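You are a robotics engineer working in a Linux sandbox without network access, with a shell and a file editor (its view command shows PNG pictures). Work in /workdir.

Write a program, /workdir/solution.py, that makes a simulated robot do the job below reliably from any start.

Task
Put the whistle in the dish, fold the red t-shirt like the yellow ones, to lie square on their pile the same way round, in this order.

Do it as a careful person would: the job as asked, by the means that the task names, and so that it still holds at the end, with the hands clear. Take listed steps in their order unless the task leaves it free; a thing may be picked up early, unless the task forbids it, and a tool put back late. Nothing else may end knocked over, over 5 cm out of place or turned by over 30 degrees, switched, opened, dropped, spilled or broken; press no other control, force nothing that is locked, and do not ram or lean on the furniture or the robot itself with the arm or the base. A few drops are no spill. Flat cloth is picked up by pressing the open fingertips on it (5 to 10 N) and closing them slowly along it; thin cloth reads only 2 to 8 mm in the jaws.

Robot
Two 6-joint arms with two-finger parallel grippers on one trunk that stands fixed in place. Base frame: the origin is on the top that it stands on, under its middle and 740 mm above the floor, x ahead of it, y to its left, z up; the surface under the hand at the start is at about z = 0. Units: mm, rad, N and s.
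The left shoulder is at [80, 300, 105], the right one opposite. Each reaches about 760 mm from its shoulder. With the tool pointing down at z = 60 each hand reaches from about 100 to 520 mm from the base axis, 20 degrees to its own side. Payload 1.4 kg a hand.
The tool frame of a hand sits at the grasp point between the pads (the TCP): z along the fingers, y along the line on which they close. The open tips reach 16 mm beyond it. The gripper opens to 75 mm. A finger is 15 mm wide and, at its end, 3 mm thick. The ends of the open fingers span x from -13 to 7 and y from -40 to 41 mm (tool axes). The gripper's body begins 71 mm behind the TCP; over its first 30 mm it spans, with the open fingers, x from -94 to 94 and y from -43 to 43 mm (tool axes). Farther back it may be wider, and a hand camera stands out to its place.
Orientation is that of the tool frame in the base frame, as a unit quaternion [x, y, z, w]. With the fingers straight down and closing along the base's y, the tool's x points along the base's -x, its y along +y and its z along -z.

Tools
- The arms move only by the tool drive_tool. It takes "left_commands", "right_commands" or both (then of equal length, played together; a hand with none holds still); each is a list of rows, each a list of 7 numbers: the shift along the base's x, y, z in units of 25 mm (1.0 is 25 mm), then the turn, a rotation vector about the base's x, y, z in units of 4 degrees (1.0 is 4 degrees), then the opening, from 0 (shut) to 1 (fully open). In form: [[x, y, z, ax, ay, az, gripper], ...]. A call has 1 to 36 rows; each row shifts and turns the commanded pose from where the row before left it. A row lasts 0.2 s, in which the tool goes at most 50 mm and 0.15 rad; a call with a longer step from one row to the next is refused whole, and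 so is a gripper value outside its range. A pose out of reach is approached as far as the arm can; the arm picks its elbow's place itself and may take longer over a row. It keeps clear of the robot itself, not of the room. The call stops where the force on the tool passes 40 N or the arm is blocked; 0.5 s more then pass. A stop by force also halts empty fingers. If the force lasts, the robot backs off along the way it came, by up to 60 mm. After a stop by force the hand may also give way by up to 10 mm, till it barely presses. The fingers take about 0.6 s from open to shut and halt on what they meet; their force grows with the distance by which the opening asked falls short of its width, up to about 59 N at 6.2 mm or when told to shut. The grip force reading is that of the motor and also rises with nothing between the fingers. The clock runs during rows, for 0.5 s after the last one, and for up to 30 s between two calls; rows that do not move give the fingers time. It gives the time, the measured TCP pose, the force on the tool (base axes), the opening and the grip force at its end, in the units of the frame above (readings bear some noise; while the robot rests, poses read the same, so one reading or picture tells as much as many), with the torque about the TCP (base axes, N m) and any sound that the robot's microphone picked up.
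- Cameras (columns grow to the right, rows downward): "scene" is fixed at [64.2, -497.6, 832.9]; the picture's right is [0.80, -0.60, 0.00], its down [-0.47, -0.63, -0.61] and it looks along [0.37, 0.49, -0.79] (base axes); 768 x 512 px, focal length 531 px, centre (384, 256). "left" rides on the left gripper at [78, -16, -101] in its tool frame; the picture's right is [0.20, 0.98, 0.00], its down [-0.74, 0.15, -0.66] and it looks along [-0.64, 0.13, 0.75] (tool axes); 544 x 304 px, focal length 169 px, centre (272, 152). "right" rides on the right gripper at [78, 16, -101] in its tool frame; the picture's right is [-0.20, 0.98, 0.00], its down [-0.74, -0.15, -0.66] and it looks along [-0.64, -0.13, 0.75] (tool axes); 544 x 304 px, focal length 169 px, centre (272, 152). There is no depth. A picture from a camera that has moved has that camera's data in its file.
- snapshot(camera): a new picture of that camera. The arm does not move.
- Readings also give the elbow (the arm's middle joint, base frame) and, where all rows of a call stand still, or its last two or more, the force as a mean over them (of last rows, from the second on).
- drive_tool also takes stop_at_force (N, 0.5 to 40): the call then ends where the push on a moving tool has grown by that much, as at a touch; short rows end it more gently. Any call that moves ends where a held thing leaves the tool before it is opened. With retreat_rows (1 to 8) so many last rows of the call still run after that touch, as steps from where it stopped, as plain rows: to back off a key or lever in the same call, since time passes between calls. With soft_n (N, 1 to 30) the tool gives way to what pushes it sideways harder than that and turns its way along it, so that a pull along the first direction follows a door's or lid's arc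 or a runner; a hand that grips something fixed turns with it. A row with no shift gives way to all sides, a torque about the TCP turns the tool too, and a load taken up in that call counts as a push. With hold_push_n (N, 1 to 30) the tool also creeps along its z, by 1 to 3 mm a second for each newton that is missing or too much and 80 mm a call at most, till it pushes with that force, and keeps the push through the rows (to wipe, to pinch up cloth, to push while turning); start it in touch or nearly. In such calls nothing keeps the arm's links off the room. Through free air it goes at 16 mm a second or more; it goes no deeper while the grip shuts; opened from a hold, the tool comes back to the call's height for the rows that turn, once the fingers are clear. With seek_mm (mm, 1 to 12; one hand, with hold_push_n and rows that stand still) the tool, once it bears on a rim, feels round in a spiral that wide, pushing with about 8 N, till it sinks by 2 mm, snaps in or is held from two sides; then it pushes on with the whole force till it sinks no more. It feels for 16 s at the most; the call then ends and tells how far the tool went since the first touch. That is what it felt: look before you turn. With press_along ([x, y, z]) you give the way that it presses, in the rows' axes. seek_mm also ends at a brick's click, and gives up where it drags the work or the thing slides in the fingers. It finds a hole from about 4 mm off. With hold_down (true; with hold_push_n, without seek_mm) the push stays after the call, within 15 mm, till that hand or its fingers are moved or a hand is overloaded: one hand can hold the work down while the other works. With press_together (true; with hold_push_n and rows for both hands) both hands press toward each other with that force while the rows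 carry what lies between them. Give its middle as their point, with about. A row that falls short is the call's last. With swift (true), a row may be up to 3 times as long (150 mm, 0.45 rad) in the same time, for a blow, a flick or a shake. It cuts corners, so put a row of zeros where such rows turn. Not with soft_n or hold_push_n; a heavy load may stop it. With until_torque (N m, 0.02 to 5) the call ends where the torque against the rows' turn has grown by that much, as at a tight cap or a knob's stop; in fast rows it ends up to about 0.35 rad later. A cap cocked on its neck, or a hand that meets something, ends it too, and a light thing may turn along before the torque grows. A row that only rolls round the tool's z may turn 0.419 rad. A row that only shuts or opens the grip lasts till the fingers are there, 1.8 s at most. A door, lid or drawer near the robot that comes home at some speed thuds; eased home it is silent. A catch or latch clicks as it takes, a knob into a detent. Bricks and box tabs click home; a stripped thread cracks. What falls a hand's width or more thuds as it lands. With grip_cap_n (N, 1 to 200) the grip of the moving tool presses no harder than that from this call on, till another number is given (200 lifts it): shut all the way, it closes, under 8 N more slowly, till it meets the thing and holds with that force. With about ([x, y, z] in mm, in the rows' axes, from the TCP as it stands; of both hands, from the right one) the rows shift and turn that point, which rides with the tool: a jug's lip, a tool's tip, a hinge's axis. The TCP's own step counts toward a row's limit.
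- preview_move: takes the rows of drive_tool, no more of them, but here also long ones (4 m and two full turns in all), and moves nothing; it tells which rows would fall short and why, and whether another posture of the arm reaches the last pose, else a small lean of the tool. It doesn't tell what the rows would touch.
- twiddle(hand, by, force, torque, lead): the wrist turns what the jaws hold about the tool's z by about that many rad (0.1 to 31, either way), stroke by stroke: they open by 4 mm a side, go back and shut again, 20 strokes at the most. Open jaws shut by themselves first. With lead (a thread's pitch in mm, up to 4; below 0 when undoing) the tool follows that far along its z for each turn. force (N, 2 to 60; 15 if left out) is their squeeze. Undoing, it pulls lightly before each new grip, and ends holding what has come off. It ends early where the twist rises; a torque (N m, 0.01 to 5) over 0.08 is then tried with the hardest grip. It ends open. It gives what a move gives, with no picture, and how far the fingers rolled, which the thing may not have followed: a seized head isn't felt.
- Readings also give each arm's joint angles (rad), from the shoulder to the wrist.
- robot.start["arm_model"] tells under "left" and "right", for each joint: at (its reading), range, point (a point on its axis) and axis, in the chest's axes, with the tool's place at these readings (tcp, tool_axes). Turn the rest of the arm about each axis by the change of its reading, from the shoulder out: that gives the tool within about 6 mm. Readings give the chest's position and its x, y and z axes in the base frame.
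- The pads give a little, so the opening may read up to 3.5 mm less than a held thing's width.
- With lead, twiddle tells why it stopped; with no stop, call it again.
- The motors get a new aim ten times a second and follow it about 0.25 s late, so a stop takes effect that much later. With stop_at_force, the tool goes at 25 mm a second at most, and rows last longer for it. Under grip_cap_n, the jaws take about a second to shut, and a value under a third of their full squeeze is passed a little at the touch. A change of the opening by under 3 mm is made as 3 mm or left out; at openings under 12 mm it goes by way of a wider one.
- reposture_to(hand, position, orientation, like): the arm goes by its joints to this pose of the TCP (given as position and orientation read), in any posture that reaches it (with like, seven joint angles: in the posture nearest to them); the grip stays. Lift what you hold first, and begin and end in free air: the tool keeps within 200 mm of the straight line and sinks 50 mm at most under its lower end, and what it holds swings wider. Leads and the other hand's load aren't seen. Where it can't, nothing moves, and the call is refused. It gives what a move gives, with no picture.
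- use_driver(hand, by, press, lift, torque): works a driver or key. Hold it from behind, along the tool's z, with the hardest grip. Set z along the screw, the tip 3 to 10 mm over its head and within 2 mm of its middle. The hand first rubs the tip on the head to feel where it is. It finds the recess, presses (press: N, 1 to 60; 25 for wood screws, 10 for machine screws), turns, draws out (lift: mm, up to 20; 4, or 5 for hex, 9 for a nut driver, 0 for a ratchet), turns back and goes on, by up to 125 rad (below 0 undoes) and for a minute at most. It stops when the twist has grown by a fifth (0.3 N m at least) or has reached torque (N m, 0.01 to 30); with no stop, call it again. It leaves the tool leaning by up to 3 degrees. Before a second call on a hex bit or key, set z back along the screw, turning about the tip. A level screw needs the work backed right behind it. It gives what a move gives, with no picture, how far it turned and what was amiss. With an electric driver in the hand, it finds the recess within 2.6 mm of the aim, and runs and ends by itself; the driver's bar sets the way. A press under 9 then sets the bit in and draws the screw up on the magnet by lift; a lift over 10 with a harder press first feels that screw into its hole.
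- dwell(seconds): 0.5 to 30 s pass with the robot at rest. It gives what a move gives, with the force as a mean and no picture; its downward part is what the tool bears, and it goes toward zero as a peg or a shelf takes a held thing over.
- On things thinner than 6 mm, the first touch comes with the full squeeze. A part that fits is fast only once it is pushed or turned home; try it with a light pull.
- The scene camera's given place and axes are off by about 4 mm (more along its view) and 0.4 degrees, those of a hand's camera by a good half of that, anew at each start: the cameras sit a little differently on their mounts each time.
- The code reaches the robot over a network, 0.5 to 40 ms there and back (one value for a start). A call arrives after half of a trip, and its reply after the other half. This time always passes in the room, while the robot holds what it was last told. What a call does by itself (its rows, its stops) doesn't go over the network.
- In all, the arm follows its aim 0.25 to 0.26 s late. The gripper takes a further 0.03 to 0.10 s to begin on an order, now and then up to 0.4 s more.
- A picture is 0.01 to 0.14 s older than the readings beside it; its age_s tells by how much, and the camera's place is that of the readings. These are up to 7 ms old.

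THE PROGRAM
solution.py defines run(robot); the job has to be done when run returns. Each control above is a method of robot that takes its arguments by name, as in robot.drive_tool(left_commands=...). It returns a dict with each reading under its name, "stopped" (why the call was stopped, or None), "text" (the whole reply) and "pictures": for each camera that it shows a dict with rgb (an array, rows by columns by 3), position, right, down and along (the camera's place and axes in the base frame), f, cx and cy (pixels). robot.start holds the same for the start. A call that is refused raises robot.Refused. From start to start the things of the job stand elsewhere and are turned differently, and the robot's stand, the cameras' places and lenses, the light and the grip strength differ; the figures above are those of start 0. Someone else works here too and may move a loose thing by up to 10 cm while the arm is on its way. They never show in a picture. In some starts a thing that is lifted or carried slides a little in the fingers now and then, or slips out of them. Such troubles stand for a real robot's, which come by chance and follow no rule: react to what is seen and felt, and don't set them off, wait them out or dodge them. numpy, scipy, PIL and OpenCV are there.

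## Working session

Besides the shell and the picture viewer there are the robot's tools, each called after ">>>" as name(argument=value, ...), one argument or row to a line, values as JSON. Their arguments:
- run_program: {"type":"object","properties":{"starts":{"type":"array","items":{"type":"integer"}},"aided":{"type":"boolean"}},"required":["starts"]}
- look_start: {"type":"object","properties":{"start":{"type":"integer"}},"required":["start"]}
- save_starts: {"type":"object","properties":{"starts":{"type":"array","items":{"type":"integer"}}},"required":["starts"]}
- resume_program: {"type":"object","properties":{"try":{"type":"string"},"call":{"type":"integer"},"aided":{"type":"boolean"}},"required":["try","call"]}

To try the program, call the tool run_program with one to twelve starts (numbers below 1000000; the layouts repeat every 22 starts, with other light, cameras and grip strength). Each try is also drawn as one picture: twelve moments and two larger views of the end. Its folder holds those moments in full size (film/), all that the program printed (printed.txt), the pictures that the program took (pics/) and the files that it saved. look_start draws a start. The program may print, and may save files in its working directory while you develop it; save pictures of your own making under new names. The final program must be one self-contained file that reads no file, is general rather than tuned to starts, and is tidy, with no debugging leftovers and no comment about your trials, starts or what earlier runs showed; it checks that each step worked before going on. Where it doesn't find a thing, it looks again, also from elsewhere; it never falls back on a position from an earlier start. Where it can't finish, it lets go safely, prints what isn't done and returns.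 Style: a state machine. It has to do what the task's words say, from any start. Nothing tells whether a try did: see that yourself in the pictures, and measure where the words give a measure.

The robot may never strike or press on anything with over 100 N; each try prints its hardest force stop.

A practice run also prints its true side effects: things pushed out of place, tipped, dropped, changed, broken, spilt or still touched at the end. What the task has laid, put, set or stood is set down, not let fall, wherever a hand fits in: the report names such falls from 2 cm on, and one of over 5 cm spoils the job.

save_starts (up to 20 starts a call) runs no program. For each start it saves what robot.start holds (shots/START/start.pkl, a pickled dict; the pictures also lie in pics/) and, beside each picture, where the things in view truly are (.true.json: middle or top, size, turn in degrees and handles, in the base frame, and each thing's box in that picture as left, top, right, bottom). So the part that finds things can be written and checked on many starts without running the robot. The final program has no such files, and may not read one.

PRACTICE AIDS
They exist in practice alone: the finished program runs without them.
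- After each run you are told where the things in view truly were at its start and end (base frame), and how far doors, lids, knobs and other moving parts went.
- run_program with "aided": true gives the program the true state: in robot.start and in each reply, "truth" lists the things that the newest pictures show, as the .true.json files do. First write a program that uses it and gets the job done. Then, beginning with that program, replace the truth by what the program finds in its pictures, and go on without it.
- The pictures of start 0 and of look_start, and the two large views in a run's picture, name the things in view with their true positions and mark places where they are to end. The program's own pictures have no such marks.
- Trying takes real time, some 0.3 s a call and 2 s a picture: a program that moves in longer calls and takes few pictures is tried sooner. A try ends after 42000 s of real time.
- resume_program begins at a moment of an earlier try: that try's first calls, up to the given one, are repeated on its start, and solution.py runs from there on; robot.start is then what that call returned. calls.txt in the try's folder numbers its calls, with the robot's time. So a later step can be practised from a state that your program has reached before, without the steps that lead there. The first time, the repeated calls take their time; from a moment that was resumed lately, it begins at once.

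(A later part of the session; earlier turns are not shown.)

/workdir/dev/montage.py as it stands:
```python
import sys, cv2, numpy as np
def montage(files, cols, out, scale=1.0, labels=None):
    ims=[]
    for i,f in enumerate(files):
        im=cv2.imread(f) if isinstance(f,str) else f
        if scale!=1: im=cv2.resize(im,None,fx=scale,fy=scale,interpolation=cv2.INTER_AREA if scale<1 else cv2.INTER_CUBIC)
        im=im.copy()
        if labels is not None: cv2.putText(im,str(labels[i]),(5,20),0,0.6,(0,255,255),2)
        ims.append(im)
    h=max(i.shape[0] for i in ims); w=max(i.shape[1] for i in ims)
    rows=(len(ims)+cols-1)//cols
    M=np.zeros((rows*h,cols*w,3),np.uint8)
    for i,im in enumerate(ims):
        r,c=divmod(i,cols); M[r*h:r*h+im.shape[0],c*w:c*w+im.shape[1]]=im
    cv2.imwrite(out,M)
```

View /workdir/dev/m0.png

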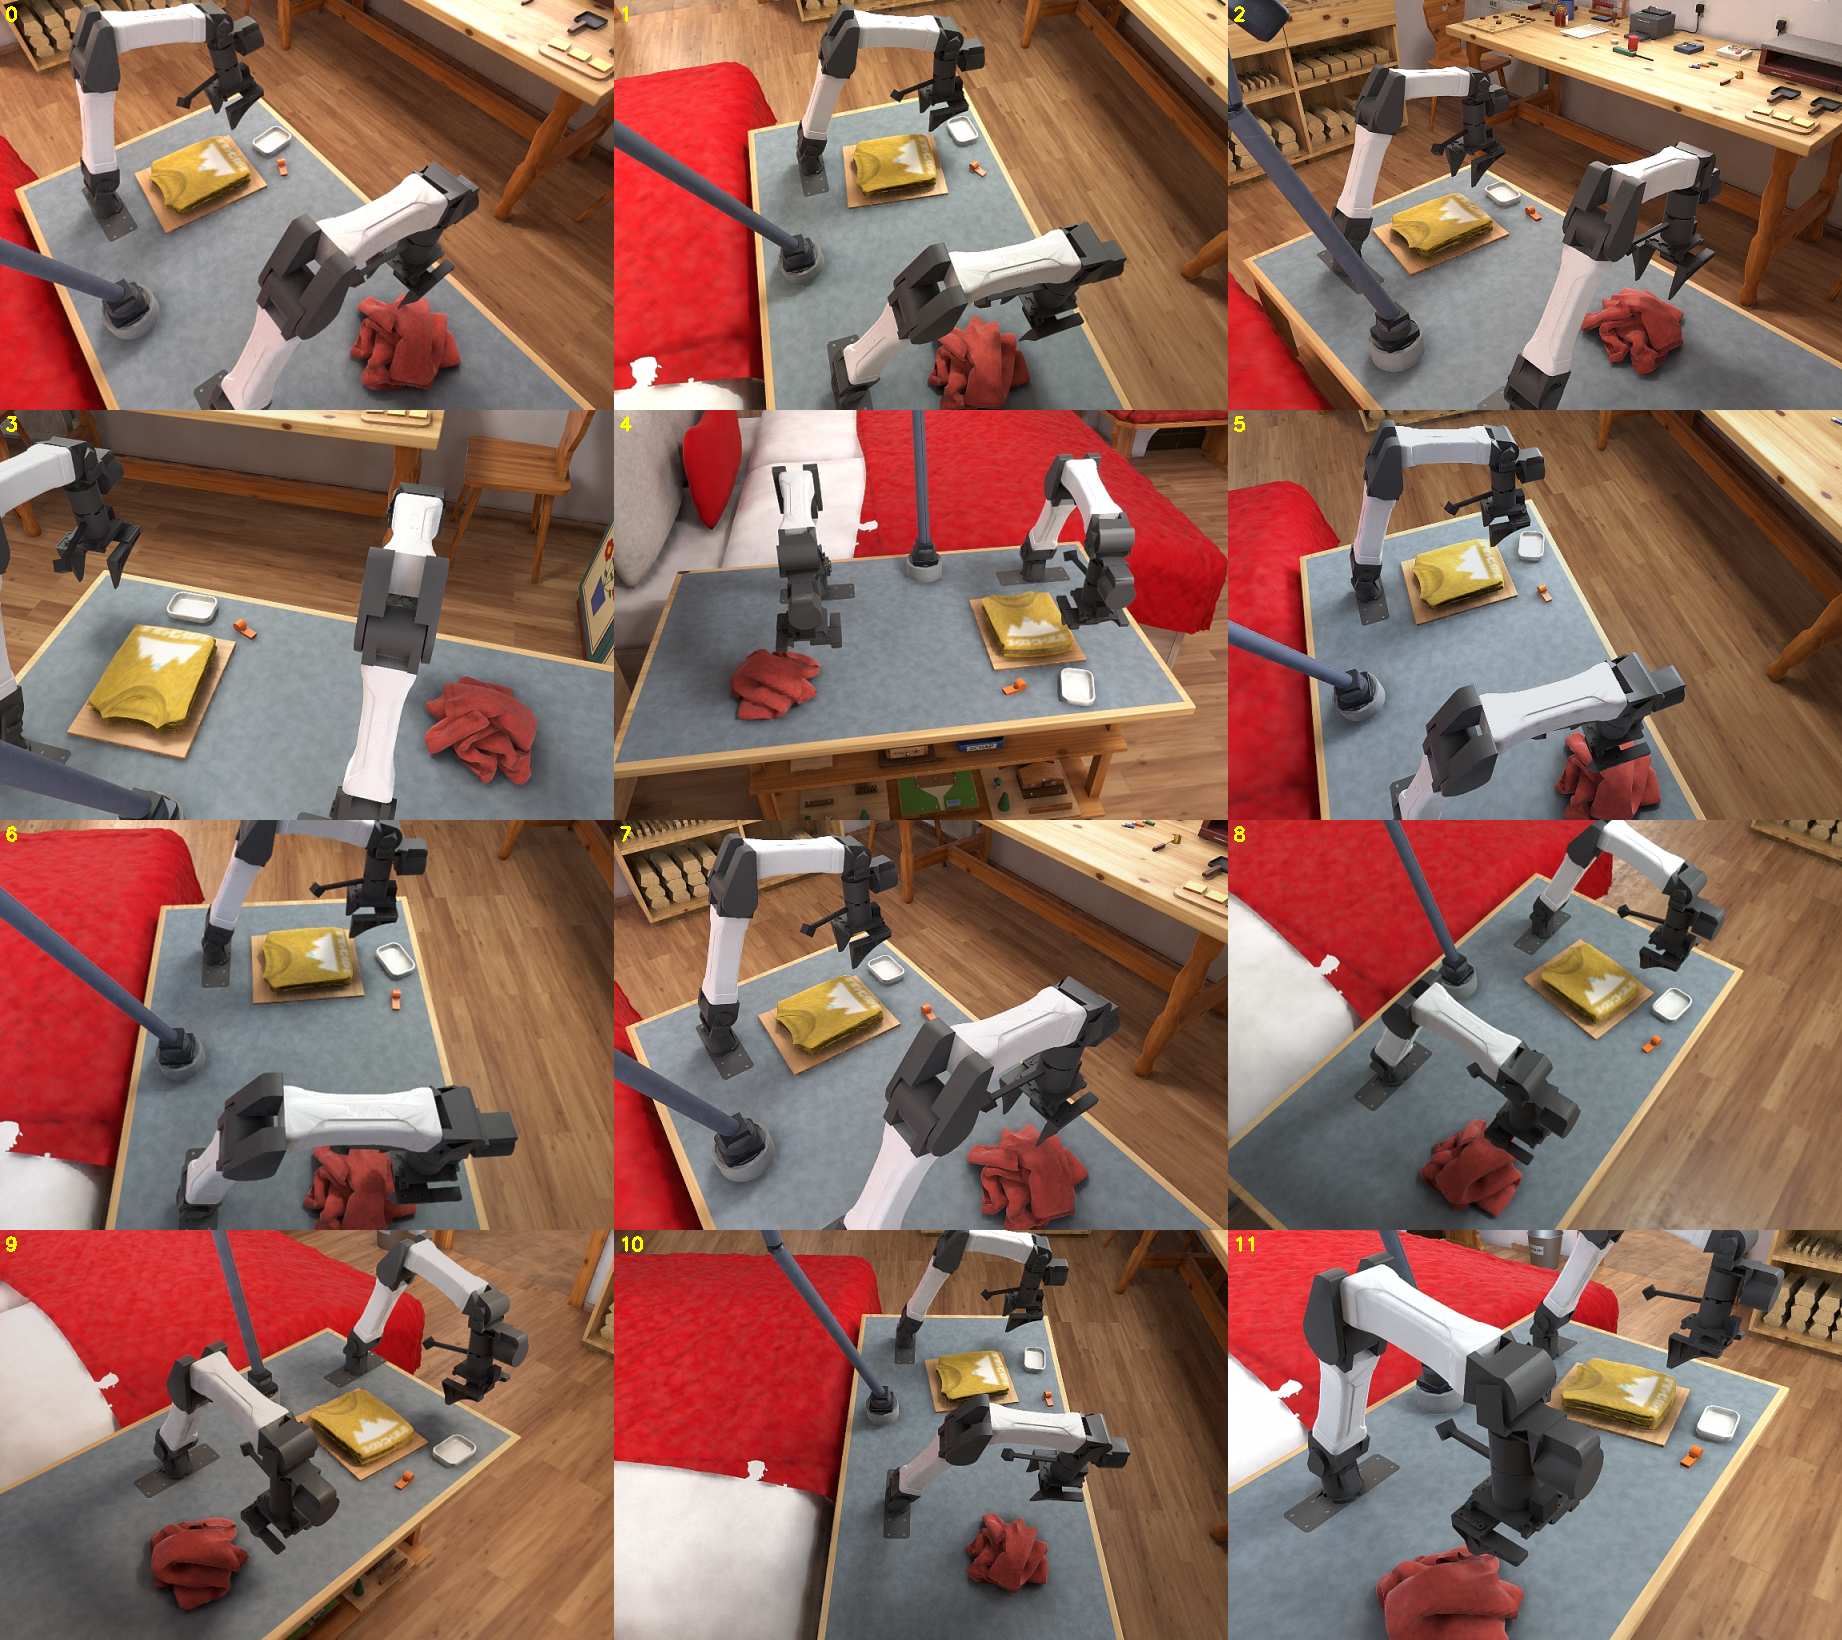

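View /workdir/dev/m1.png

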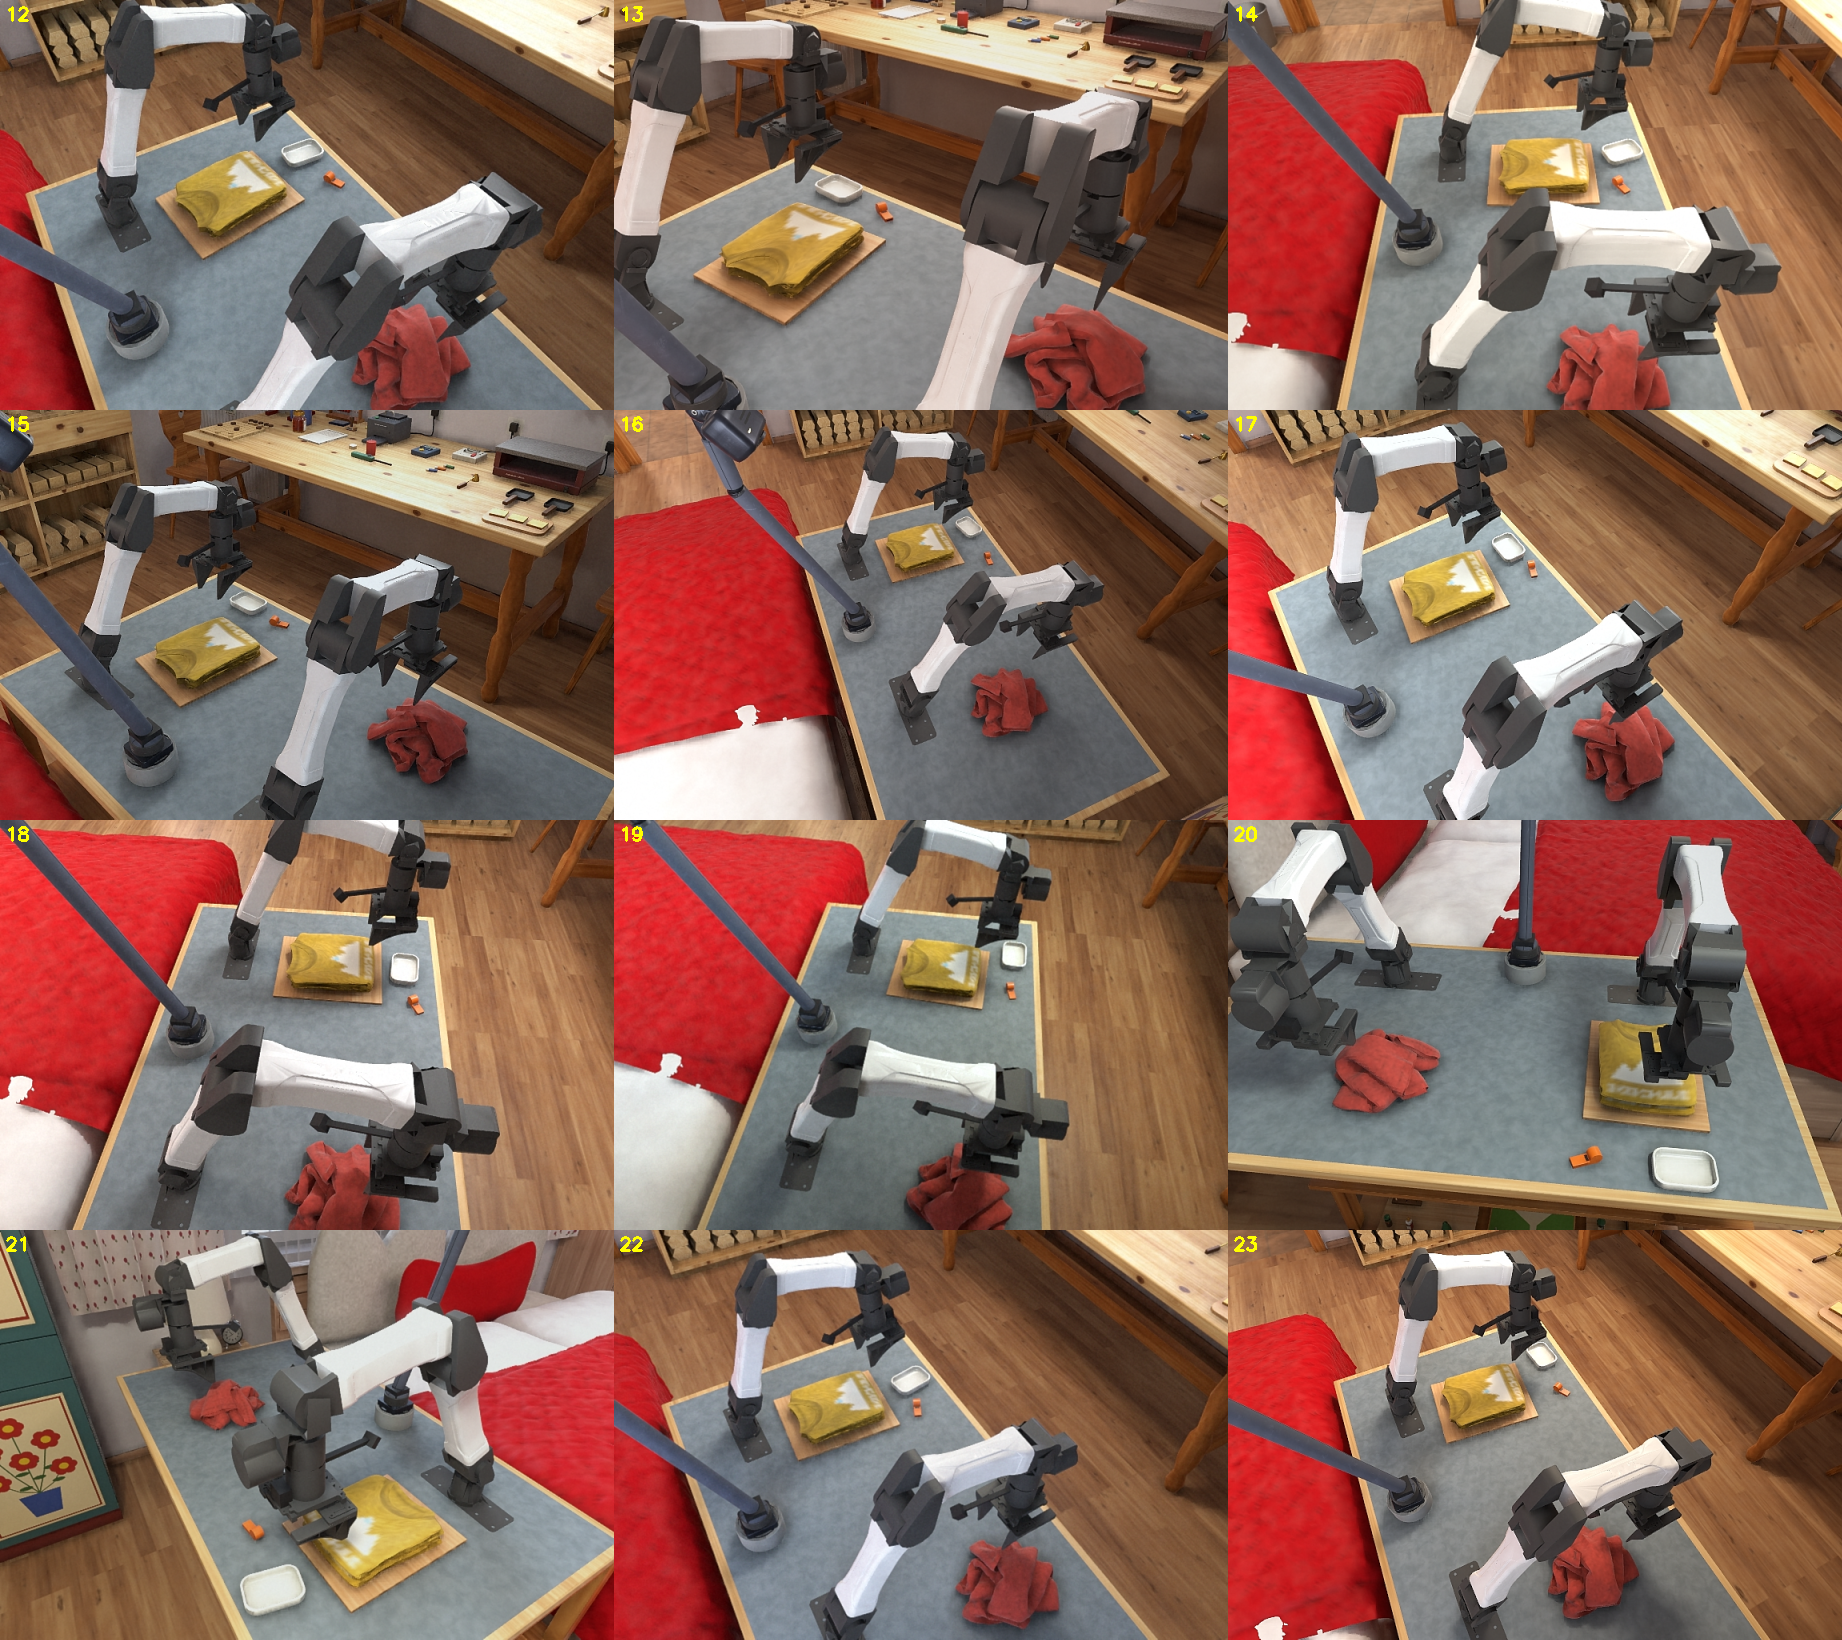

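```bash
cd /workdir; python3 -c "
import pickle, json, numpy as np
for i in range(40):
    d=pickle.load(open(f'shots/{i}/start.pkl','rb'))
    T={}
    for c in ['scene','left','right']:
        for t in json.load(open(f'shots/{i}/pics/000_{c}.true.json'))['things']:
            if 'centre' in t: T.setdefault(t['name'],t)
    s=d['pictures']['scene']
    r=T['red t-shirt']
    print(i,'cam',s['position'].round(),s['f'],'W',T['whistle']['centre'],T['whistle']['yaw'],T['whistle']['size'],'D',T['dish']['centre'][:2],T['dish']['yaw'],'Y',T['folded yellow t-shirt']['centre'],T['folded yellow t-shirt']['yaw'],T['folded yellow t-shirt']['size'],'B',T['laundry board']['centre'][:2],T['laundry board']['yaw'])
    print('     R',r['centre'],r['top_z'],r['lies_open'],'neck',r['neck'],'own',r['own_corners'], d['left_position'], d['right_position'])
"
```

```text
0 cam [  64. -498.  833.] 530.9 W [472.0, 152.0, 11.0] 66.0 [51.0, 18.0, 22.0] D [505.0, 248.0] -170.0 Y [282.0, 242.0, 39.0] 86.0 [189.0, 229.0, 21.0] B [281.0, 244.0] 86.0
     R [394.0, -366.0, 28.0] 85.0 0.2 neck [337.0, -343.0, 2.0] own [[420.0, -312.0, 36.0], [419.0, -369.0, 1.0], [364.0, -412.0, 1.0], [396.0, -258.0, 15.0]] [398.8, 295.2, 119.6] [397.2, -294.6, 118.1]
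1 cam [ 151. -497.  899.] 508.0 W [507.0, 156.0, 11.0] 118.0 [51.0, 18.0, 22.0] D [514.0, 308.0] 95.0 Y [280.0, 222.0, 39.0] 84.0 [189.0, 229.0, 21.0] B [279.0, 224.0] 84.0
     R [316.0, -334.0, 28.0] 85.0 0.2 neck [256.0, -339.0, 2.0] own [[316.0, -274.0, 36.0], [340.0, -325.0, 1.0], [311.0, -388.0, 1.0], [270.0, -237.0, 15.0]] [396.5, 294.7, 105.0] [398.4, -295.3, 118.4]
2 cam [-345. -732.  825.] 703.4 W [513.0, 158.0, 11.0] 81.0 [51.0, 18.0, 22.0] D [521.0, 288.0] 81.0 Y [292.0, 261.0, 39.0] 83.0 [189.0, 229.0, 21.0] B [291.0, 263.0] 82.0
     R [371.0, -285.0, 28.0] 85.0 0.2 neck [312.0, -300.0, 2.0] own [[361.0, -226.0, 36.0], [393.0, -272.0, 1.0], [374.0, -339.0, 1.0], [310.0, -196.0, 15.0]] [396.1, 294.7, 112.4] [398.8, -295.2, 118.6]
3 cam [-270. -307.  822.] 669.4 W [435.0, 11.0, 11.0] 66.0 [51.0, 18.0, 22.0] D [466.0, 142.0] 92.0 Y [262.0, 121.0, 39.0] 92.0 [189.0, 229.0, 21.0] B [261.0, 123.0] 92.0
     R [318.0, -468.0, 28.0] 85.0 0.2 neck [258.0, -478.0, 2.0] own [[312.0, -408.0, 36.0], [341.0, -457.0, 1.0], [317.0, -523.0, 1.0], [263.0, -375.0, 15.0]] [393.3, 294.4, 120.2] [394.8, -295.2, 124.0]
4 cam [1330. -184.  887.] 703.4 W [488.0, 130.0, 11.0] 105.0 [51.0, 18.0, 22.0] D [506.0, 265.0] -18.0 Y [289.0, 207.0, 39.0] 91.0 [189.0, 229.0, 21.0] B [288.0, 208.0] 91.0
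     R [401.0, -391.0, 28.0] 85.0 0.2 neck [341.0, -391.0, 2.0] own [[405.0, -331.0, 36.0], [426.0, -384.0, 1.0], [391.0, -445.0, 1.0], [363.0, -290.0, 15.0]] [397.2, 295.4, 112.4] [396.0, -295.2, 118.9]
5 cam [ 240. -474.  888.] 524.0 W [491.0, 132.0, 11.0] 98.0 [51.0, 18.0, 22.0] D [517.0, 302.0] 66.0 Y [291.0, 261.0, 39.0] 90.0 [189.0, 229.0, 21.0] B [290.0, 262.0] 90.0
     R [437.0, -344.0, 28.0] 85.0 0.2 neck [377.0, -337.0, 2.0] own [[448.0, -285.0, 36.0], [462.0, -340.0, 1.0], [420.0, -396.0, 1.0], [411.0, -239.0, 15.0]] [397.3, 294.9, 112.3] [396.3, -295.1, 118.4]
6 cam [ 251. -474.  880.] 554.4 W [499.0, 132.0, 11.0] 83.0 [51.0, 18.0, 22.0] D [516.0, 255.0] 113.0 Y [288.0, 255.0, 39.0] 92.0 [189.0, 229.0, 21.0] B [286.0, 256.0] 92.0
     R [355.0, -298.0, 28.0] 85.0 0.2 neck [296.0, -312.0, 2.0] own [[345.0, -239.0, 36.0], [377.0, -286.0, 1.0], [357.0, -352.0, 1.0], [295.0, -209.0, 15.0]] [396.5, 294.4, 112.3] [396.1, -295.6, 118.6]
7 cam [  16. -533.  784.] 573.7 W [497.0, 100.0, 11.0] 84.0 [51.0, 18.0, 22.0] D [506.0, 302.0] 89.0 Y [293.0, 225.0, 39.0] 89.0 [189.0, 229.0, 21.0] B [292.0, 227.0] 88.0
     R [384.0, -338.0, 28.0] 85.0 0.2 neck [324.0, -342.0, 2.0] own [[385.0, -278.0, 36.0], [409.0, -330.0, 1.0], [377.0, -392.0, 1.0], [341.0, -240.0, 15.0]] [395.4, 295.5, 112.0] [397.1, -294.9, 118.5]
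8 cam [ 735. -667. 1130.] 703.4 W [510.0, 130.0, 11.0] 76.0 [51.0, 18.0, 22.0] D [491.0, 267.0] -97.0 Y [282.0, 194.0, 39.0] 79.0 [189.0, 229.0, 21.0] B [281.0, 196.0] 79.0
     R [363.0, -368.0, 28.0] 84.0 0.2 neck [303.0, -378.0, 2.0] own [[357.0, -308.0, 36.0], [386.0, -357.0, 1.0], [361.0, -422.0, 1.0], [309.0, -275.0, 15.0]] [395.2, 295.5, 111.8] [396.9, -294.5, 118.5]
9 cam [ 948. -704.  953.] 703.4 W [445.0, 59.0, 11.0] 94.0 [51.0, 18.0, 22.0] D [462.0, 223.0] 87.0 Y [255.0, 109.0, 39.0] 84.0 [189.0, 229.0, 21.0] B [254.0, 111.0] 83.0
     R [304.0, -411.0, 28.0] 85.0 0.2 neck [245.0, -398.0, 2.0] own [[321.0, -353.0, 36.0], [330.0, -409.0, 1.0], [283.0, -461.0, 1.0], [288.0, -304.0, 15.0]] [397.0, 295.5, 112.8] [398.2, -294.1, 120.6]
10 cam [ 129. -684.  976.] 474.1 W [526.0, 52.0, 11.0] 97.0 [51.0, 18.0, 22.0] D [504.0, 218.0] -99.0 Y [281.0, 125.0, 39.0] 100.0 [189.0, 229.0, 21.0] B [279.0, 126.0] 99.0
     R [339.0, -436.0, 28.0] 85.0 0.2 neck [278.0, -433.0, 2.0] own [[346.0, -376.0, 36.0], [364.0, -431.0, 1.0], [326.0, -489.0, 1.0], [306.0, -333.0, 15.0]] [396.5, 294.6, 112.7] [396.5, -294.4, 118.7]
11 cam [ 718. -652.  639.] 660.7 W [512.0, 131.0, 11.0] 83.0 [51.0, 18.0, 22.0] D [513.0, 259.0] 98.0 Y [304.0, 216.0, 39.0] 101.0 [189.0, 229.0, 21.0] B [303.0, 218.0] 100.0
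     R [372.0, -365.0, 28.0] 85.0 0.2 neck [314.0, -349.0, 2.0] own [[392.0, -308.0, 36.0], [398.0, -365.0, 1.0], [348.0, -414.0, 1.0], [363.0, -258.0, 15.0]] [397.9, 294.2, 112.1] [395.7, -294.9, 119.0]
12 cam [  41. -500.  786.] 577.9 W [523.0, 129.0, 11.0] 111.0 [51.0, 18.0, 22.0] D [512.0, 253.0] -5.0 Y [288.0, 210.0, 39.0] 96.0 [189.0, 229.0, 21.0] B [287.0, 212.0] 96.0
     R [373.0, -298.0, 28.0] 84.0 0.2 neck [312.0, -292.0, 2.0] own [[383.0, -239.0, 36.0], [398.0, -294.0, 1.0], [357.0, -350.0, 1.0], [345.0, -194.0, 15.0]] [392.1, 294.9, 115.0] [396.4, -295.5, 118.2]
13 cam [-204. -492.  627.] 703.4 W [522.0, 154.0, 11.0] 64.0 [51.0, 18.0, 22.0] D [533.0, 294.0] 86.0 Y [309.0, 186.0, 39.0] 95.0 [189.0, 229.0, 21.0] B [308.0, 187.0] 95.0
     R [383.0, -329.0, 28.0] 85.0 0.2 neck [322.0, -327.0, 2.0] own [[389.0, -269.0, 36.0], [408.0, -323.0, 1.0], [371.0, -382.0, 1.0], [349.0, -227.0, 15.0]] [398.0, 294.6, 114.4] [397.7, -295.5, 118.9]
14 cam [ 208. -605.  782.] 550.0 W [481.0, 145.0, 11.0] 117.0 [51.0, 18.0, 22.0] D [509.0, 265.0] 18.0 Y [292.0, 208.0, 39.0] 87.0 [189.0, 229.0, 21.0] B [291.0, 210.0] 86.0
     R [352.0, -320.0, 28.0] 84.0 0.2 neck [292.0, -328.0, 2.0] own [[348.0, -260.0, 36.0], [375.0, -310.0, 1.0], [348.0, -374.0, 1.0], [301.0, -225.0, 15.0]] [397.3, 294.2, 113.0] [397.5, -294.4, 118.6]
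15 cam [-356. -728.  853.] 703.4 W [513.0, 160.0, 11.0] 110.0 [51.0, 18.0, 22.0] D [523.0, 291.0] 91.0 Y [285.0, 182.0, 39.0] 83.0 [189.0, 229.0, 21.0] B [284.0, 183.0] 82.0
     R [409.0, -349.0, 28.0] 85.0 0.2 neck [350.0, -361.0, 2.0] own [[401.0, -289.0, 36.0], [432.0, -337.0, 1.0], [409.0, -404.0, 1.0], [352.0, -258.0, 15.0]] [397.7, 295.0, 110.5] [395.9, -295.6, 118.3]
16 cam [ -62. -661.  958.] 461.8 W [514.0, 116.0, 11.0] 83.0 [51.0, 18.0, 22.0] D [521.0, 293.0] 102.0 Y [296.0, 243.0, 39.0] 89.0 [189.0, 229.0, 21.0] B [295.0, 244.0] 88.0
     R [303.0, -384.0, 28.0] 84.0 0.2 neck [243.0, -386.0, 2.0] own [[305.0, -324.0, 36.0], [328.0, -376.0, 1.0], [295.0, -438.0, 1.0], [262.0, -285.0, 15.0]] [396.6, 294.9, 112.2] [396.4, -295.1, 118.5]
17 cam [ 123. -477.  878.] 512.0 W [532.0, 151.0, 11.0] 69.0 [51.0, 18.0, 22.0] D [520.0, 258.0] 89.0 Y [299.0, 209.0, 39.0] 82.0 [189.0, 229.0, 21.0] B [298.0, 211.0] 82.0
     R [416.0, -367.0, 28.0] 85.0 0.2 neck [356.0, -375.0, 2.0] own [[412.0, -307.0, 36.0], [439.0, -357.0, 1.0], [413.0, -421.0, 1.0], [365.0, -272.0, 15.0]] [397.4, 294.4, 116.9] [393.7, -295.5, 123.5]
18 cam [ 316. -550.  833.] 546.3 W [518.0, 153.0, 11.0] 118.0 [51.0, 18.0, 22.0] D [495.0, 270.0] -95.0 Y [302.0, 257.0, 39.0] 91.0 [189.0, 229.0, 21.0] B [301.0, 259.0] 90.0
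     R [360.0, -314.0, 28.0] 85.0 0.2 neck [300.0, -323.0, 2.0] own [[355.0, -254.0, 36.0], [383.0, -303.0, 1.0], [358.0, -369.0, 1.0], [307.0, -220.0, 15.0]] [396.8, 294.7, 112.1] [395.7, -295.4, 118.2]
19 cam [ 350. -539.  889.] 494.2 W [505.0, 189.0, 11.0] 104.0 [51.0, 18.0, 22.0] D [514.0, 327.0] 88.0 Y [301.0, 232.0, 39.0] 87.0 [189.0, 229.0, 21.0] B [300.0, 233.0] 87.0
     R [407.0, -368.0, 28.0] 85.0 0.2 neck [351.0, -344.0, 2.0] own [[434.0, -314.0, 36.0], [432.0, -371.0, 1.0], [376.0, -413.0, 1.0], [412.0, -260.0, 15.0]] [397.3, 294.4, 112.2] [396.8, -295.2, 118.4]
20 cam [1016.  133.  713.] 633.8 W [525.0, 163.0, 11.0] 112.0 [51.0, 18.0, 22.0] D [531.0, 320.0] 90.0 Y [309.0, 268.0, 39.0] 88.0 [189.0, 229.0, 21.0] B [308.0, 269.0] 88.0
     R [366.0, -228.0, 28.0] 85.0 0.2 neck [306.0, -230.0, 2.0] own [[368.0, -168.0, 36.0], [391.0, -220.0, 1.0], [358.0, -282.0, 1.0], [324.0, -129.0, 15.0]] [397.0, 294.8, 112.1] [396.4, -294.7, 118.1]
21 cam [670. 682. 609.] 519.6 W [483.0, 165.0, 11.0] 97.0 [51.0, 18.0, 22.0] D [510.0, 302.0] 168.0 Y [292.0, 282.0, 39.0] 92.0 [189.0, 229.0, 21.0] B [291.0, 284.0] 92.0
     R [359.0, -272.0, 28.0] 85.0 0.2 neck [300.0, -259.0, 2.0] own [[376.0, -214.0, 36.0], [385.0, -271.0, 1.0], [338.0, -322.0, 1.0], [343.0, -165.0, 15.0]] [396.4, 294.9, 112.7] [396.7, -295.0, 119.0]
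22 cam [  -3. -721. 1098.] 703.4 W [472.0, 152.0, 11.0] 66.0 [51.0, 18.0, 22.0] D [505.0, 248.0] -170.0 Y [282.0, 242.0, 39.0] 86.0 [189.0, 229.0, 21.0] B [281.0, 244.0] 86.0
     R [394.0, -366.0, 28.0] 85.0 0.2 neck [337.0, -343.0, 2.0] own [[420.0, -312.0, 36.0], [419.0, -369.0, 1.0], [364.0, -412.0, 1.0], [396.0, -258.0, 15.0]] [398.7, 295.3, 119.4] [397.5, -294.7, 118.2]
23 cam [ 117. -474.  906.] 479.5 W [507.0, 156.0, 11.0] 118.0 [51.0, 18.0, 22.0] D [514.0, 308.0] 95.0 Y [280.0, 222.0, 39.0] 84.0 [189.0, 229.0, 21.0] B [279.0, 224.0] 84.0
     R [316.0, -334.0, 28.0] 85.0 0.2 neck [256.0, -339.0, 2.0] own [[316.0, -274.0, 36.0], [340.0, -325.0, 1.0], [311.0, -388.0, 1.0], [270.0, -237.0, 15.0]] [396.6, 294.6, 105.0] [398.6, -295.2, 118.4]
24 cam [789. 609. 604.] 526.3 W [513.0, 158.0, 11.0] 81.0 [51.0, 18.0, 22.0] D [521.0, 288.0] 81.0 Y [292.0, 261.0, 39.0] 83.0 [189.0, 229.0, 21.0] B [291.0, 263.0] 82.0
     R [371.0, -285.0, 28.0] 85.0 0.2 neck [312.0, -300.0, 2.0] own [[361.0, -226.0, 36.0], [393.0, -272.0, 1.0], [374.0, -339.0, 1.0], [310.0, -196.0, 15.0]] [396.0, 294.8, 112.4] [398.2, -295.2, 118.4]
25 cam [-255. -621.  613.] 703.4 W [435.0, 11.0, 11.0] 66.0 [51.0, 18.0, 22.0] D [466.0, 142.0] 92.0 Y [262.0, 121.0, 39.0] 92.0 [189.0, 229.0, 21.0] B [261.0, 123.0] 92.0
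     R [318.0, -468.0, 28.0] 85.0 0.2 neck [258.0, -478.0, 2.0] own [[312.0, -408.0, 36.0], [341.0, -457.0, 1.0], [317.0, -523.0, 1.0], [263.0, -375.0, 15.0]] [393.9, 294.5, 120.2] [394.7, -295.2, 124.0]
26 cam [ 270. -770. 1148.] 703.4 W [488.0, 130.0, 11.0] 105.0 [51.0, 18.0, 22.0] D [506.0, 265.0] -18.0 Y [289.0, 207.0, 39.0] 91.0 [189.0, 229.0, 21.0] B [288.0, 208.0] 91.0
     R [401.0, -391.0, 28.0] 85.0 0.2 neck [341.0, -391.0, 2.0] own [[405.0, -331.0, 36.0], [426.0, -384.0, 1.0], [391.0, -445.0, 1.0], [363.0, -290.0, 15.0]] [397.3, 295.4, 112.8] [395.9, -295.3, 119.0]
27 cam [1014. -207.  721.] 645.9 W [491.0, 132.0, 11.0] 98.0 [51.0, 18.0, 22.0] D [517.0, 302.0] 66.0 Y [291.0, 261.0, 39.0] 90.0 [189.0, 229.0, 21.0] B [290.0, 262.0] 90.0
     R [437.0, -344.0, 28.0] 85.0 0.2 neck [377.0, -337.0, 2.0] own [[448.0, -285.0, 36.0], [462.0, -340.0, 1.0], [420.0, -396.0, 1.0], [411.0, -239.0, 15.0]] [397.5, 295.0, 112.2] [396.3, -295.2, 118.4]
28 cam [ 146. -673. 1154.] 703.4 W [499.0, 132.0, 11.0] 83.0 [51.0, 18.0, 22.0] D [516.0, 255.0] 113.0 Y [288.0, 255.0, 39.0] 92.0 [189.0, 229.0, 21.0] B [286.0, 256.0] 92.0
     R [355.0, -298.0, 28.0] 85.0 0.2 neck [296.0, -312.0, 2.0] own [[345.0, -239.0, 36.0], [377.0, -286.0, 1.0], [357.0, -352.0, 1.0], [295.0, -209.0, 15.0]] [396.4, 294.1, 111.9] [396.0, -295.6, 118.4]
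29 cam [ -12. -490.  805.] 562.5 W [497.0, 100.0, 11.0] 84.0 [51.0, 18.0, 22.0] D [506.0, 302.0] 89.0 Y [293.0, 225.0, 39.0] 89.0 [189.0, 229.0, 21.0] B [292.0, 227.0] 88.0
     R [384.0, -338.0, 28.0] 85.0 0.2 neck [324.0, -342.0, 2.0] own [[385.0, -278.0, 36.0], [409.0, -330.0, 1.0], [377.0, -392.0, 1.0], [341.0, -240.0, 15.0]] [395.6, 295.5, 112.1] [397.0, -294.9, 118.4]
30 cam [-105. -585. 1176.] 703.4 W [510.0, 130.0, 11.0] 76.0 [51.0, 18.0, 22.0] D [491.0, 267.0] -97.0 Y [282.0, 194.0, 39.0] 79.0 [189.0, 229.0, 21.0] B [281.0, 196.0] 79.0
     R [363.0, -368.0, 28.0] 84.0 0.2 neck [303.0, -378.0, 2.0] own [[357.0, -308.0, 36.0], [386.0, -357.0, 1.0], [361.0, -422.0, 1.0], [309.0, -275.0, 15.0]] [395.2, 295.6, 111.8] [397.1, -294.4, 118.3]
31 cam [-194. -466.  774.] 637.7 W [445.0, 59.0, 11.0] 94.0 [51.0, 18.0, 22.0] D [462.0, 223.0] 87.0 Y [255.0, 109.0, 39.0] 84.0 [189.0, 229.0, 21.0] B [254.0, 111.0] 83.0
     R [304.0, -411.0, 28.0] 85.0 0.2 neck [245.0, -398.0, 2.0] own [[321.0, -353.0, 36.0], [330.0, -409.0, 1.0], [283.0, -461.0, 1.0], [288.0, -304.0, 15.0]] [397.1, 295.4, 112.6] [398.1, -294.3, 121.0]
32 cam [-593. -785. 1017.] 703.4 W [526.0, 52.0, 11.0] 97.0 [51.0, 18.0, 22.0] D [504.0, 218.0] -99.0 Y [281.0, 125.0, 39.0] 100.0 [189.0, 229.0, 21.0] B [279.0, 126.0] 99.0
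     R [339.0, -436.0, 28.0] 85.0 0.2 neck [278.0, -433.0, 2.0] own [[346.0, -376.0, 36.0], [364.0, -431.0, 1.0], [326.0, -489.0, 1.0], [306.0, -333.0, 15.0]] [396.2, 294.5, 112.5] [396.5, -294.4, 118.5]
33 cam [ -14. -416.  871.] 527.9 W [512.0, 131.0, 11.0] 83.0 [51.0, 18.0, 22.0] D [513.0, 259.0] 98.0 Y [304.0, 216.0, 39.0] 101.0 [189.0, 229.0, 21.0] B [303.0, 218.0] 100.0
     R [372.0, -365.0, 28.0] 85.0 0.2 neck [314.0, -349.0, 2.0] own [[392.0, -308.0, 36.0], [398.0, -365.0, 1.0], [348.0, -414.0, 1.0], [363.0, -258.0, 15.0]] [397.9, 294.2, 112.0] [395.7, -294.7, 119.0]
34 cam [ -57. -739. 1025.] 703.4 W [523.0, 129.0, 11.0] 111.0 [51.0, 18.0, 22.0] D [512.0, 253.0] -5.0 Y [288.0, 210.0, 39.0] 96.0 [189.0, 229.0, 21.0] B [287.0, 212.0] 96.0
     R [373.0, -298.0, 28.0] 84.0 0.2 neck [312.0, -292.0, 2.0] own [[383.0, -239.0, 36.0], [398.0, -294.0, 1.0], [357.0, -350.0, 1.0], [345.0, -194.0, 15.0]] [392.5, 295.2, 115.1] [396.6, -295.4, 118.1]
35 cam [ 110. -484.  860.] 504.4 W [522.0, 154.0, 11.0] 64.0 [51.0, 18.0, 22.0] D [533.0, 294.0] 86.0 Y [309.0, 186.0, 39.0] 95.0 [189.0, 229.0, 21.0] B [308.0, 187.0] 95.0
     R [383.0, -329.0, 28.0] 85.0 0.2 neck [322.0, -327.0, 2.0] own [[389.0, -269.0, 36.0], [408.0, -323.0, 1.0], [371.0, -382.0, 1.0], [349.0, -227.0, 15.0]] [397.9, 294.8, 114.3] [397.6, -295.3, 118.7]
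36 cam [ 173. -563.  814.] 547.1 W [481.0, 145.0, 11.0] 117.0 [51.0, 18.0, 22.0] D [509.0, 265.0] 18.0 Y [292.0, 208.0, 39.0] 87.0 [189.0, 229.0, 21.0] B [291.0, 210.0] 86.0
     R [352.0, -320.0, 28.0] 84.0 0.2 neck [292.0, -328.0, 2.0] own [[348.0, -260.0, 36.0], [375.0, -310.0, 1.0], [348.0, -374.0, 1.0], [301.0, -225.0, 15.0]] [397.1, 294.4, 112.7] [397.5, -294.4, 118.7]
37 cam [ 815. -545.  682.] 667.8 W [513.0, 160.0, 11.0] 110.0 [51.0, 18.0, 22.0] D [523.0, 291.0] 91.0 Y [285.0, 182.0, 39.0] 83.0 [189.0, 229.0, 21.0] B [284.0, 183.0] 82.0
     R [409.0, -349.0, 28.0] 85.0 0.2 neck [350.0, -361.0, 2.0] own [[401.0, -289.0, 36.0], [432.0, -337.0, 1.0], [409.0, -404.0, 1.0], [352.0, -258.0, 15.0]] [397.9, 294.9, 110.4] [396.1, -295.6, 118.5]
38 cam [-417. -651.  732.] 578.7 W [514.0, 116.0, 11.0] 83.0 [51.0, 18.0, 22.0] D [521.0, 293.0] 102.0 Y [296.0, 243.0, 39.0] 89.0 [189.0, 229.0, 21.0] B [295.0, 244.0] 88.0
     R [303.0, -384.0, 28.0] 84.0 0.2 neck [243.0, -386.0, 2.0] own [[305.0, -324.0, 36.0], [328.0, -376.0, 1.0], [295.0, -438.0, 1.0], [262.0, -285.0, 15.0]] [397.0, 294.9, 112.0] [396.1, -295.1, 118.5]
39 cam [ 903. -517.  633.] 703.4 W [532.0, 151.0, 11.0] 69.0 [51.0, 18.0, 22.0] D [520.0, 258.0] 89.0 Y [299.0, 209.0, 39.0] 82.0 [189.0, 229.0, 21.0] B [298.0, 211.0] 82.0
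     R [416.0, -367.0, 28.0] 85.0 0.2 neck [356.0, -375.0, 2.0] own [[412.0, -307.0, 36.0], [439.0, -357.0, 1.0], [413.0, -421.0, 1.0], [365.0, -272.0, 15.0]] [397.3, 294.4, 116.7] [394.3, -295.4, 123.4]
```

```bash
cd /workdir; python3 -c "
import cv2, numpy as np
a=cv2.imread('shots/3/pics/000_scene.png'); 
A=cv2.resize(a[220:450,70:350],None,fx=3.2,fy=3.2,interpolation=cv2.INTER_CUBIC)
B=cv2.resize(a[300:500,500:720],None,fx=3.68,fy=3.68,interpolation=cv2.INTER_CUBIC)
cv2.imwrite('dev/z.png',np.hstack([A,B[:A.shape[0]]]))
"
```

```text
(no output)
```

View /workdir/dev/z.png

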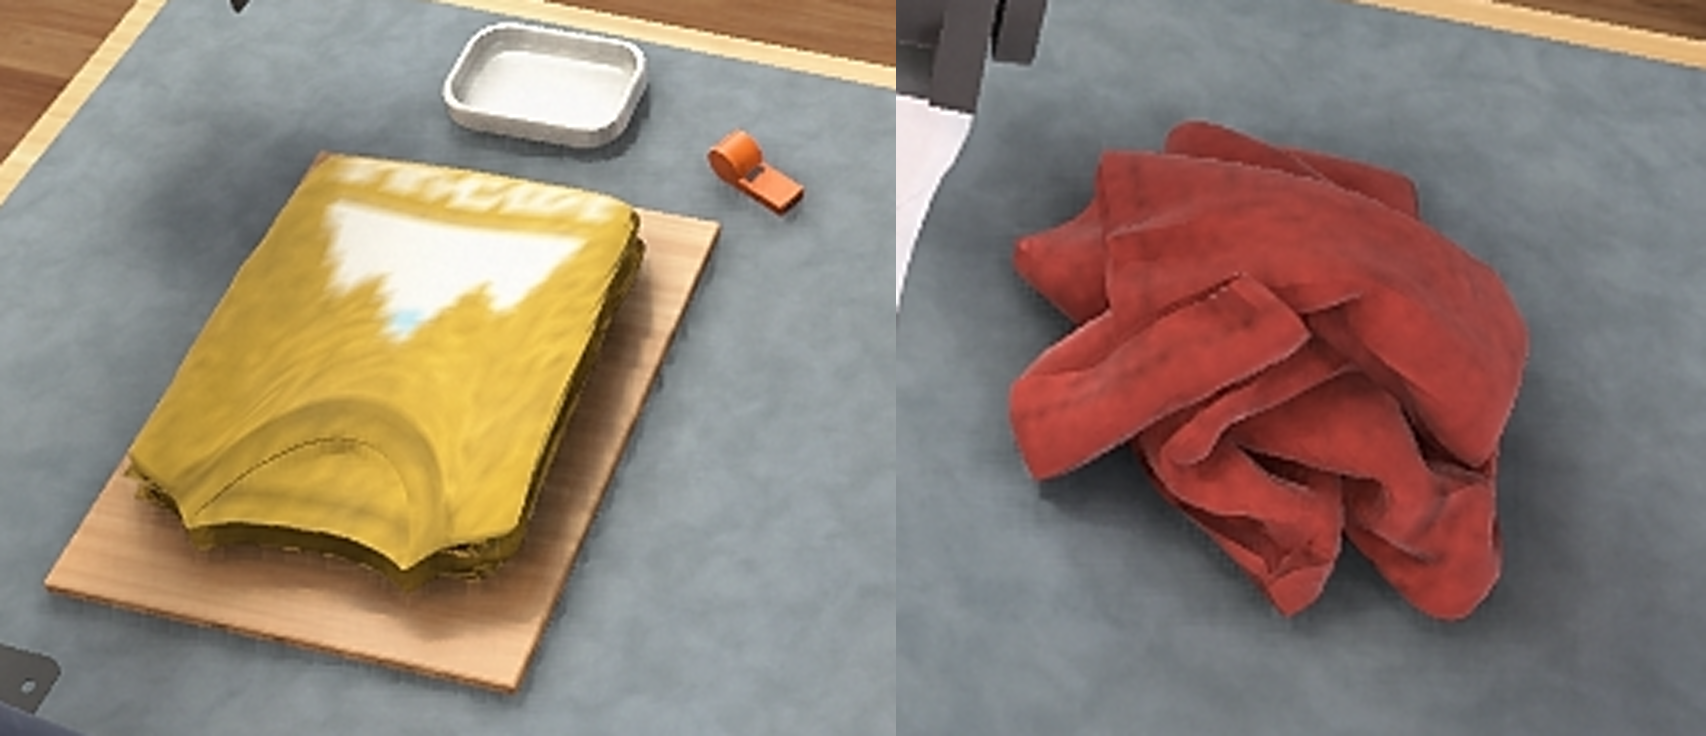

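>>> look_start(
  start=4,
)

```text
time: 0.0
left_position: [397.2, 295.4, 112.4]
left_orientation: [-0.003, 1.0, -0.003, -0.008]
left_force: [-0.3, 0.2, -0.6]
left_ft_torque: [0.02, 0.04, 0.0]
left_gripper_width: 75.0
left_grip_force: 0.1
left_joint angles: [0.009, 0.443, 0.0, 1.335, 1.381, 1.564, 0.012]
left_elbow: [193.1, 299.1, 343.9]
right_position: [396.0, -295.2, 118.9]
right_orientation: [0.003, 1.0, 0.004, -0.018]
right_force: [-0.1, -0.2, 0.3]
right_ft_torque: [0.0, 0.01, -0.03]
right_gripper_width: 75.0
right_grip_force: 0.2
right_joint angles: [0.009, 0.461, 0.0, 1.288, 1.429, 1.562, 0.014]
right_elbow: [197.3, -299.0, 342.0]
chest position: [-0.1, -0.1, 105.1]
chest axes: [[1.0, 0.0, 0.0], [0.0, 1.0, 0.0], [0.0, 0.0, 1.0]]
pictures: runs/003_start4/pics/000_scene.png, runs/003_start4/pics/000_right.png, runs/003_start4/pics/000_left.png
```

View /workdir/runs/003_start4/pics/000_scene.png

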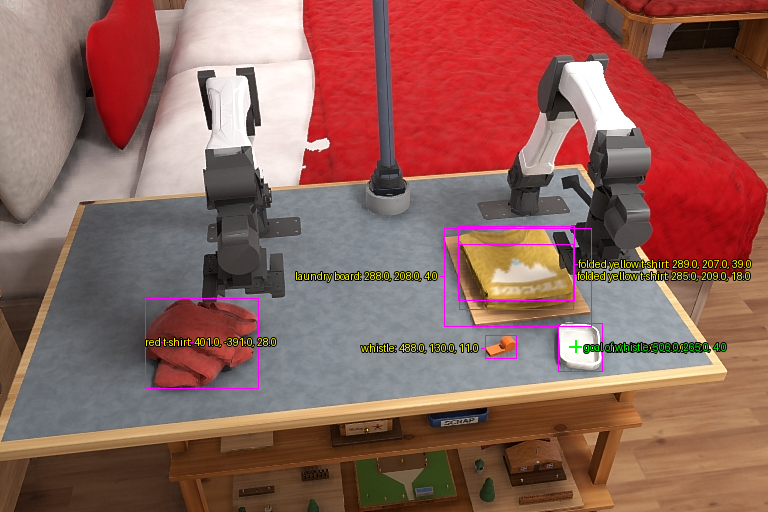

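```bash
cd /workdir; ls runs runs/*
```

```text
runs:
003_start4

runs/003_start4:
pics
```

```bash
cd /workdir; cat > dev/util.py <<'E'
import pickle, json, numpy as np, cv2, sys, glob, os
sys.path.insert(0,'/workdir/dev')
from montage import montage
def load_pic(path):
    c=json.load(open(path[:-4]+'.json'))
    c={k:(np.array(v) if isinstance(v,list) else v) for k,v in c.items()}
    c['rgb']=cv2.imread(path)[:,:,::-1].copy()
    return c
def project(c,P):
    d=np.asarray(P,float)-c['position']
    z=d@c['along']
    return np.stack([c['cx']+c['f']*(d@c['right'])/z, c['cy']+c['f']*(d@c['down'])/z],-1), z
def top(c,z=0,x0=-100,x1=700,y0=-900,y1=550,res=2.0,grid=True):
    xs=np.arange(x1,x0,-res); ys=np.arange(y1,y0,-res)
    X,Y=np.meshgrid(xs,ys,indexing='ij')
    uv,d=project(c,np.stack([X,Y,np.full_like(X,z)],-1))
    uv[d<=1]=-10
    im=cv2.remap(c['rgb'][:,:,::-1],(uv[...,0]-.5).astype('f4'),(uv[...,1]-.5).astype('f4'),cv2.INTER_CUBIC)
    im=np.ascontiguousarray(im)
    if grid:
        for x in range(int(np.ceil(x0/100))*100,int(x1),100):
            for y in range(int(np.ceil(y0/100))*100,int(y1),100):
                p=(int((y1-y)/res),int((x1-x)/res)); cv2.drawMarker(im,p,(0,255,0),cv2.MARKER_CROSS,5,1)
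            cv2.putText(im,str(x),(0,int((x1-x)/res)),0,0.35,(0,255,255),1)
        for y in range(int(np.ceil(y0/100))*100,int(y1),100):
            cv2.putText(im,str(y),(int((y1-y)/res)-10,10),0,0.35,(0,255,255),1)
    return im
E
python3 -c "
import sys; sys.path.insert(0,'dev')
from util import *
S=[0,3,4,8,9,10,16,20,21,24,26,27]
montage([top(load_pic(f'shots/{i}/pics/000_scene.png'),res=2.4) for i in S],3,'dev/m0.png',1,S)
"
```

```text
(no output)
```

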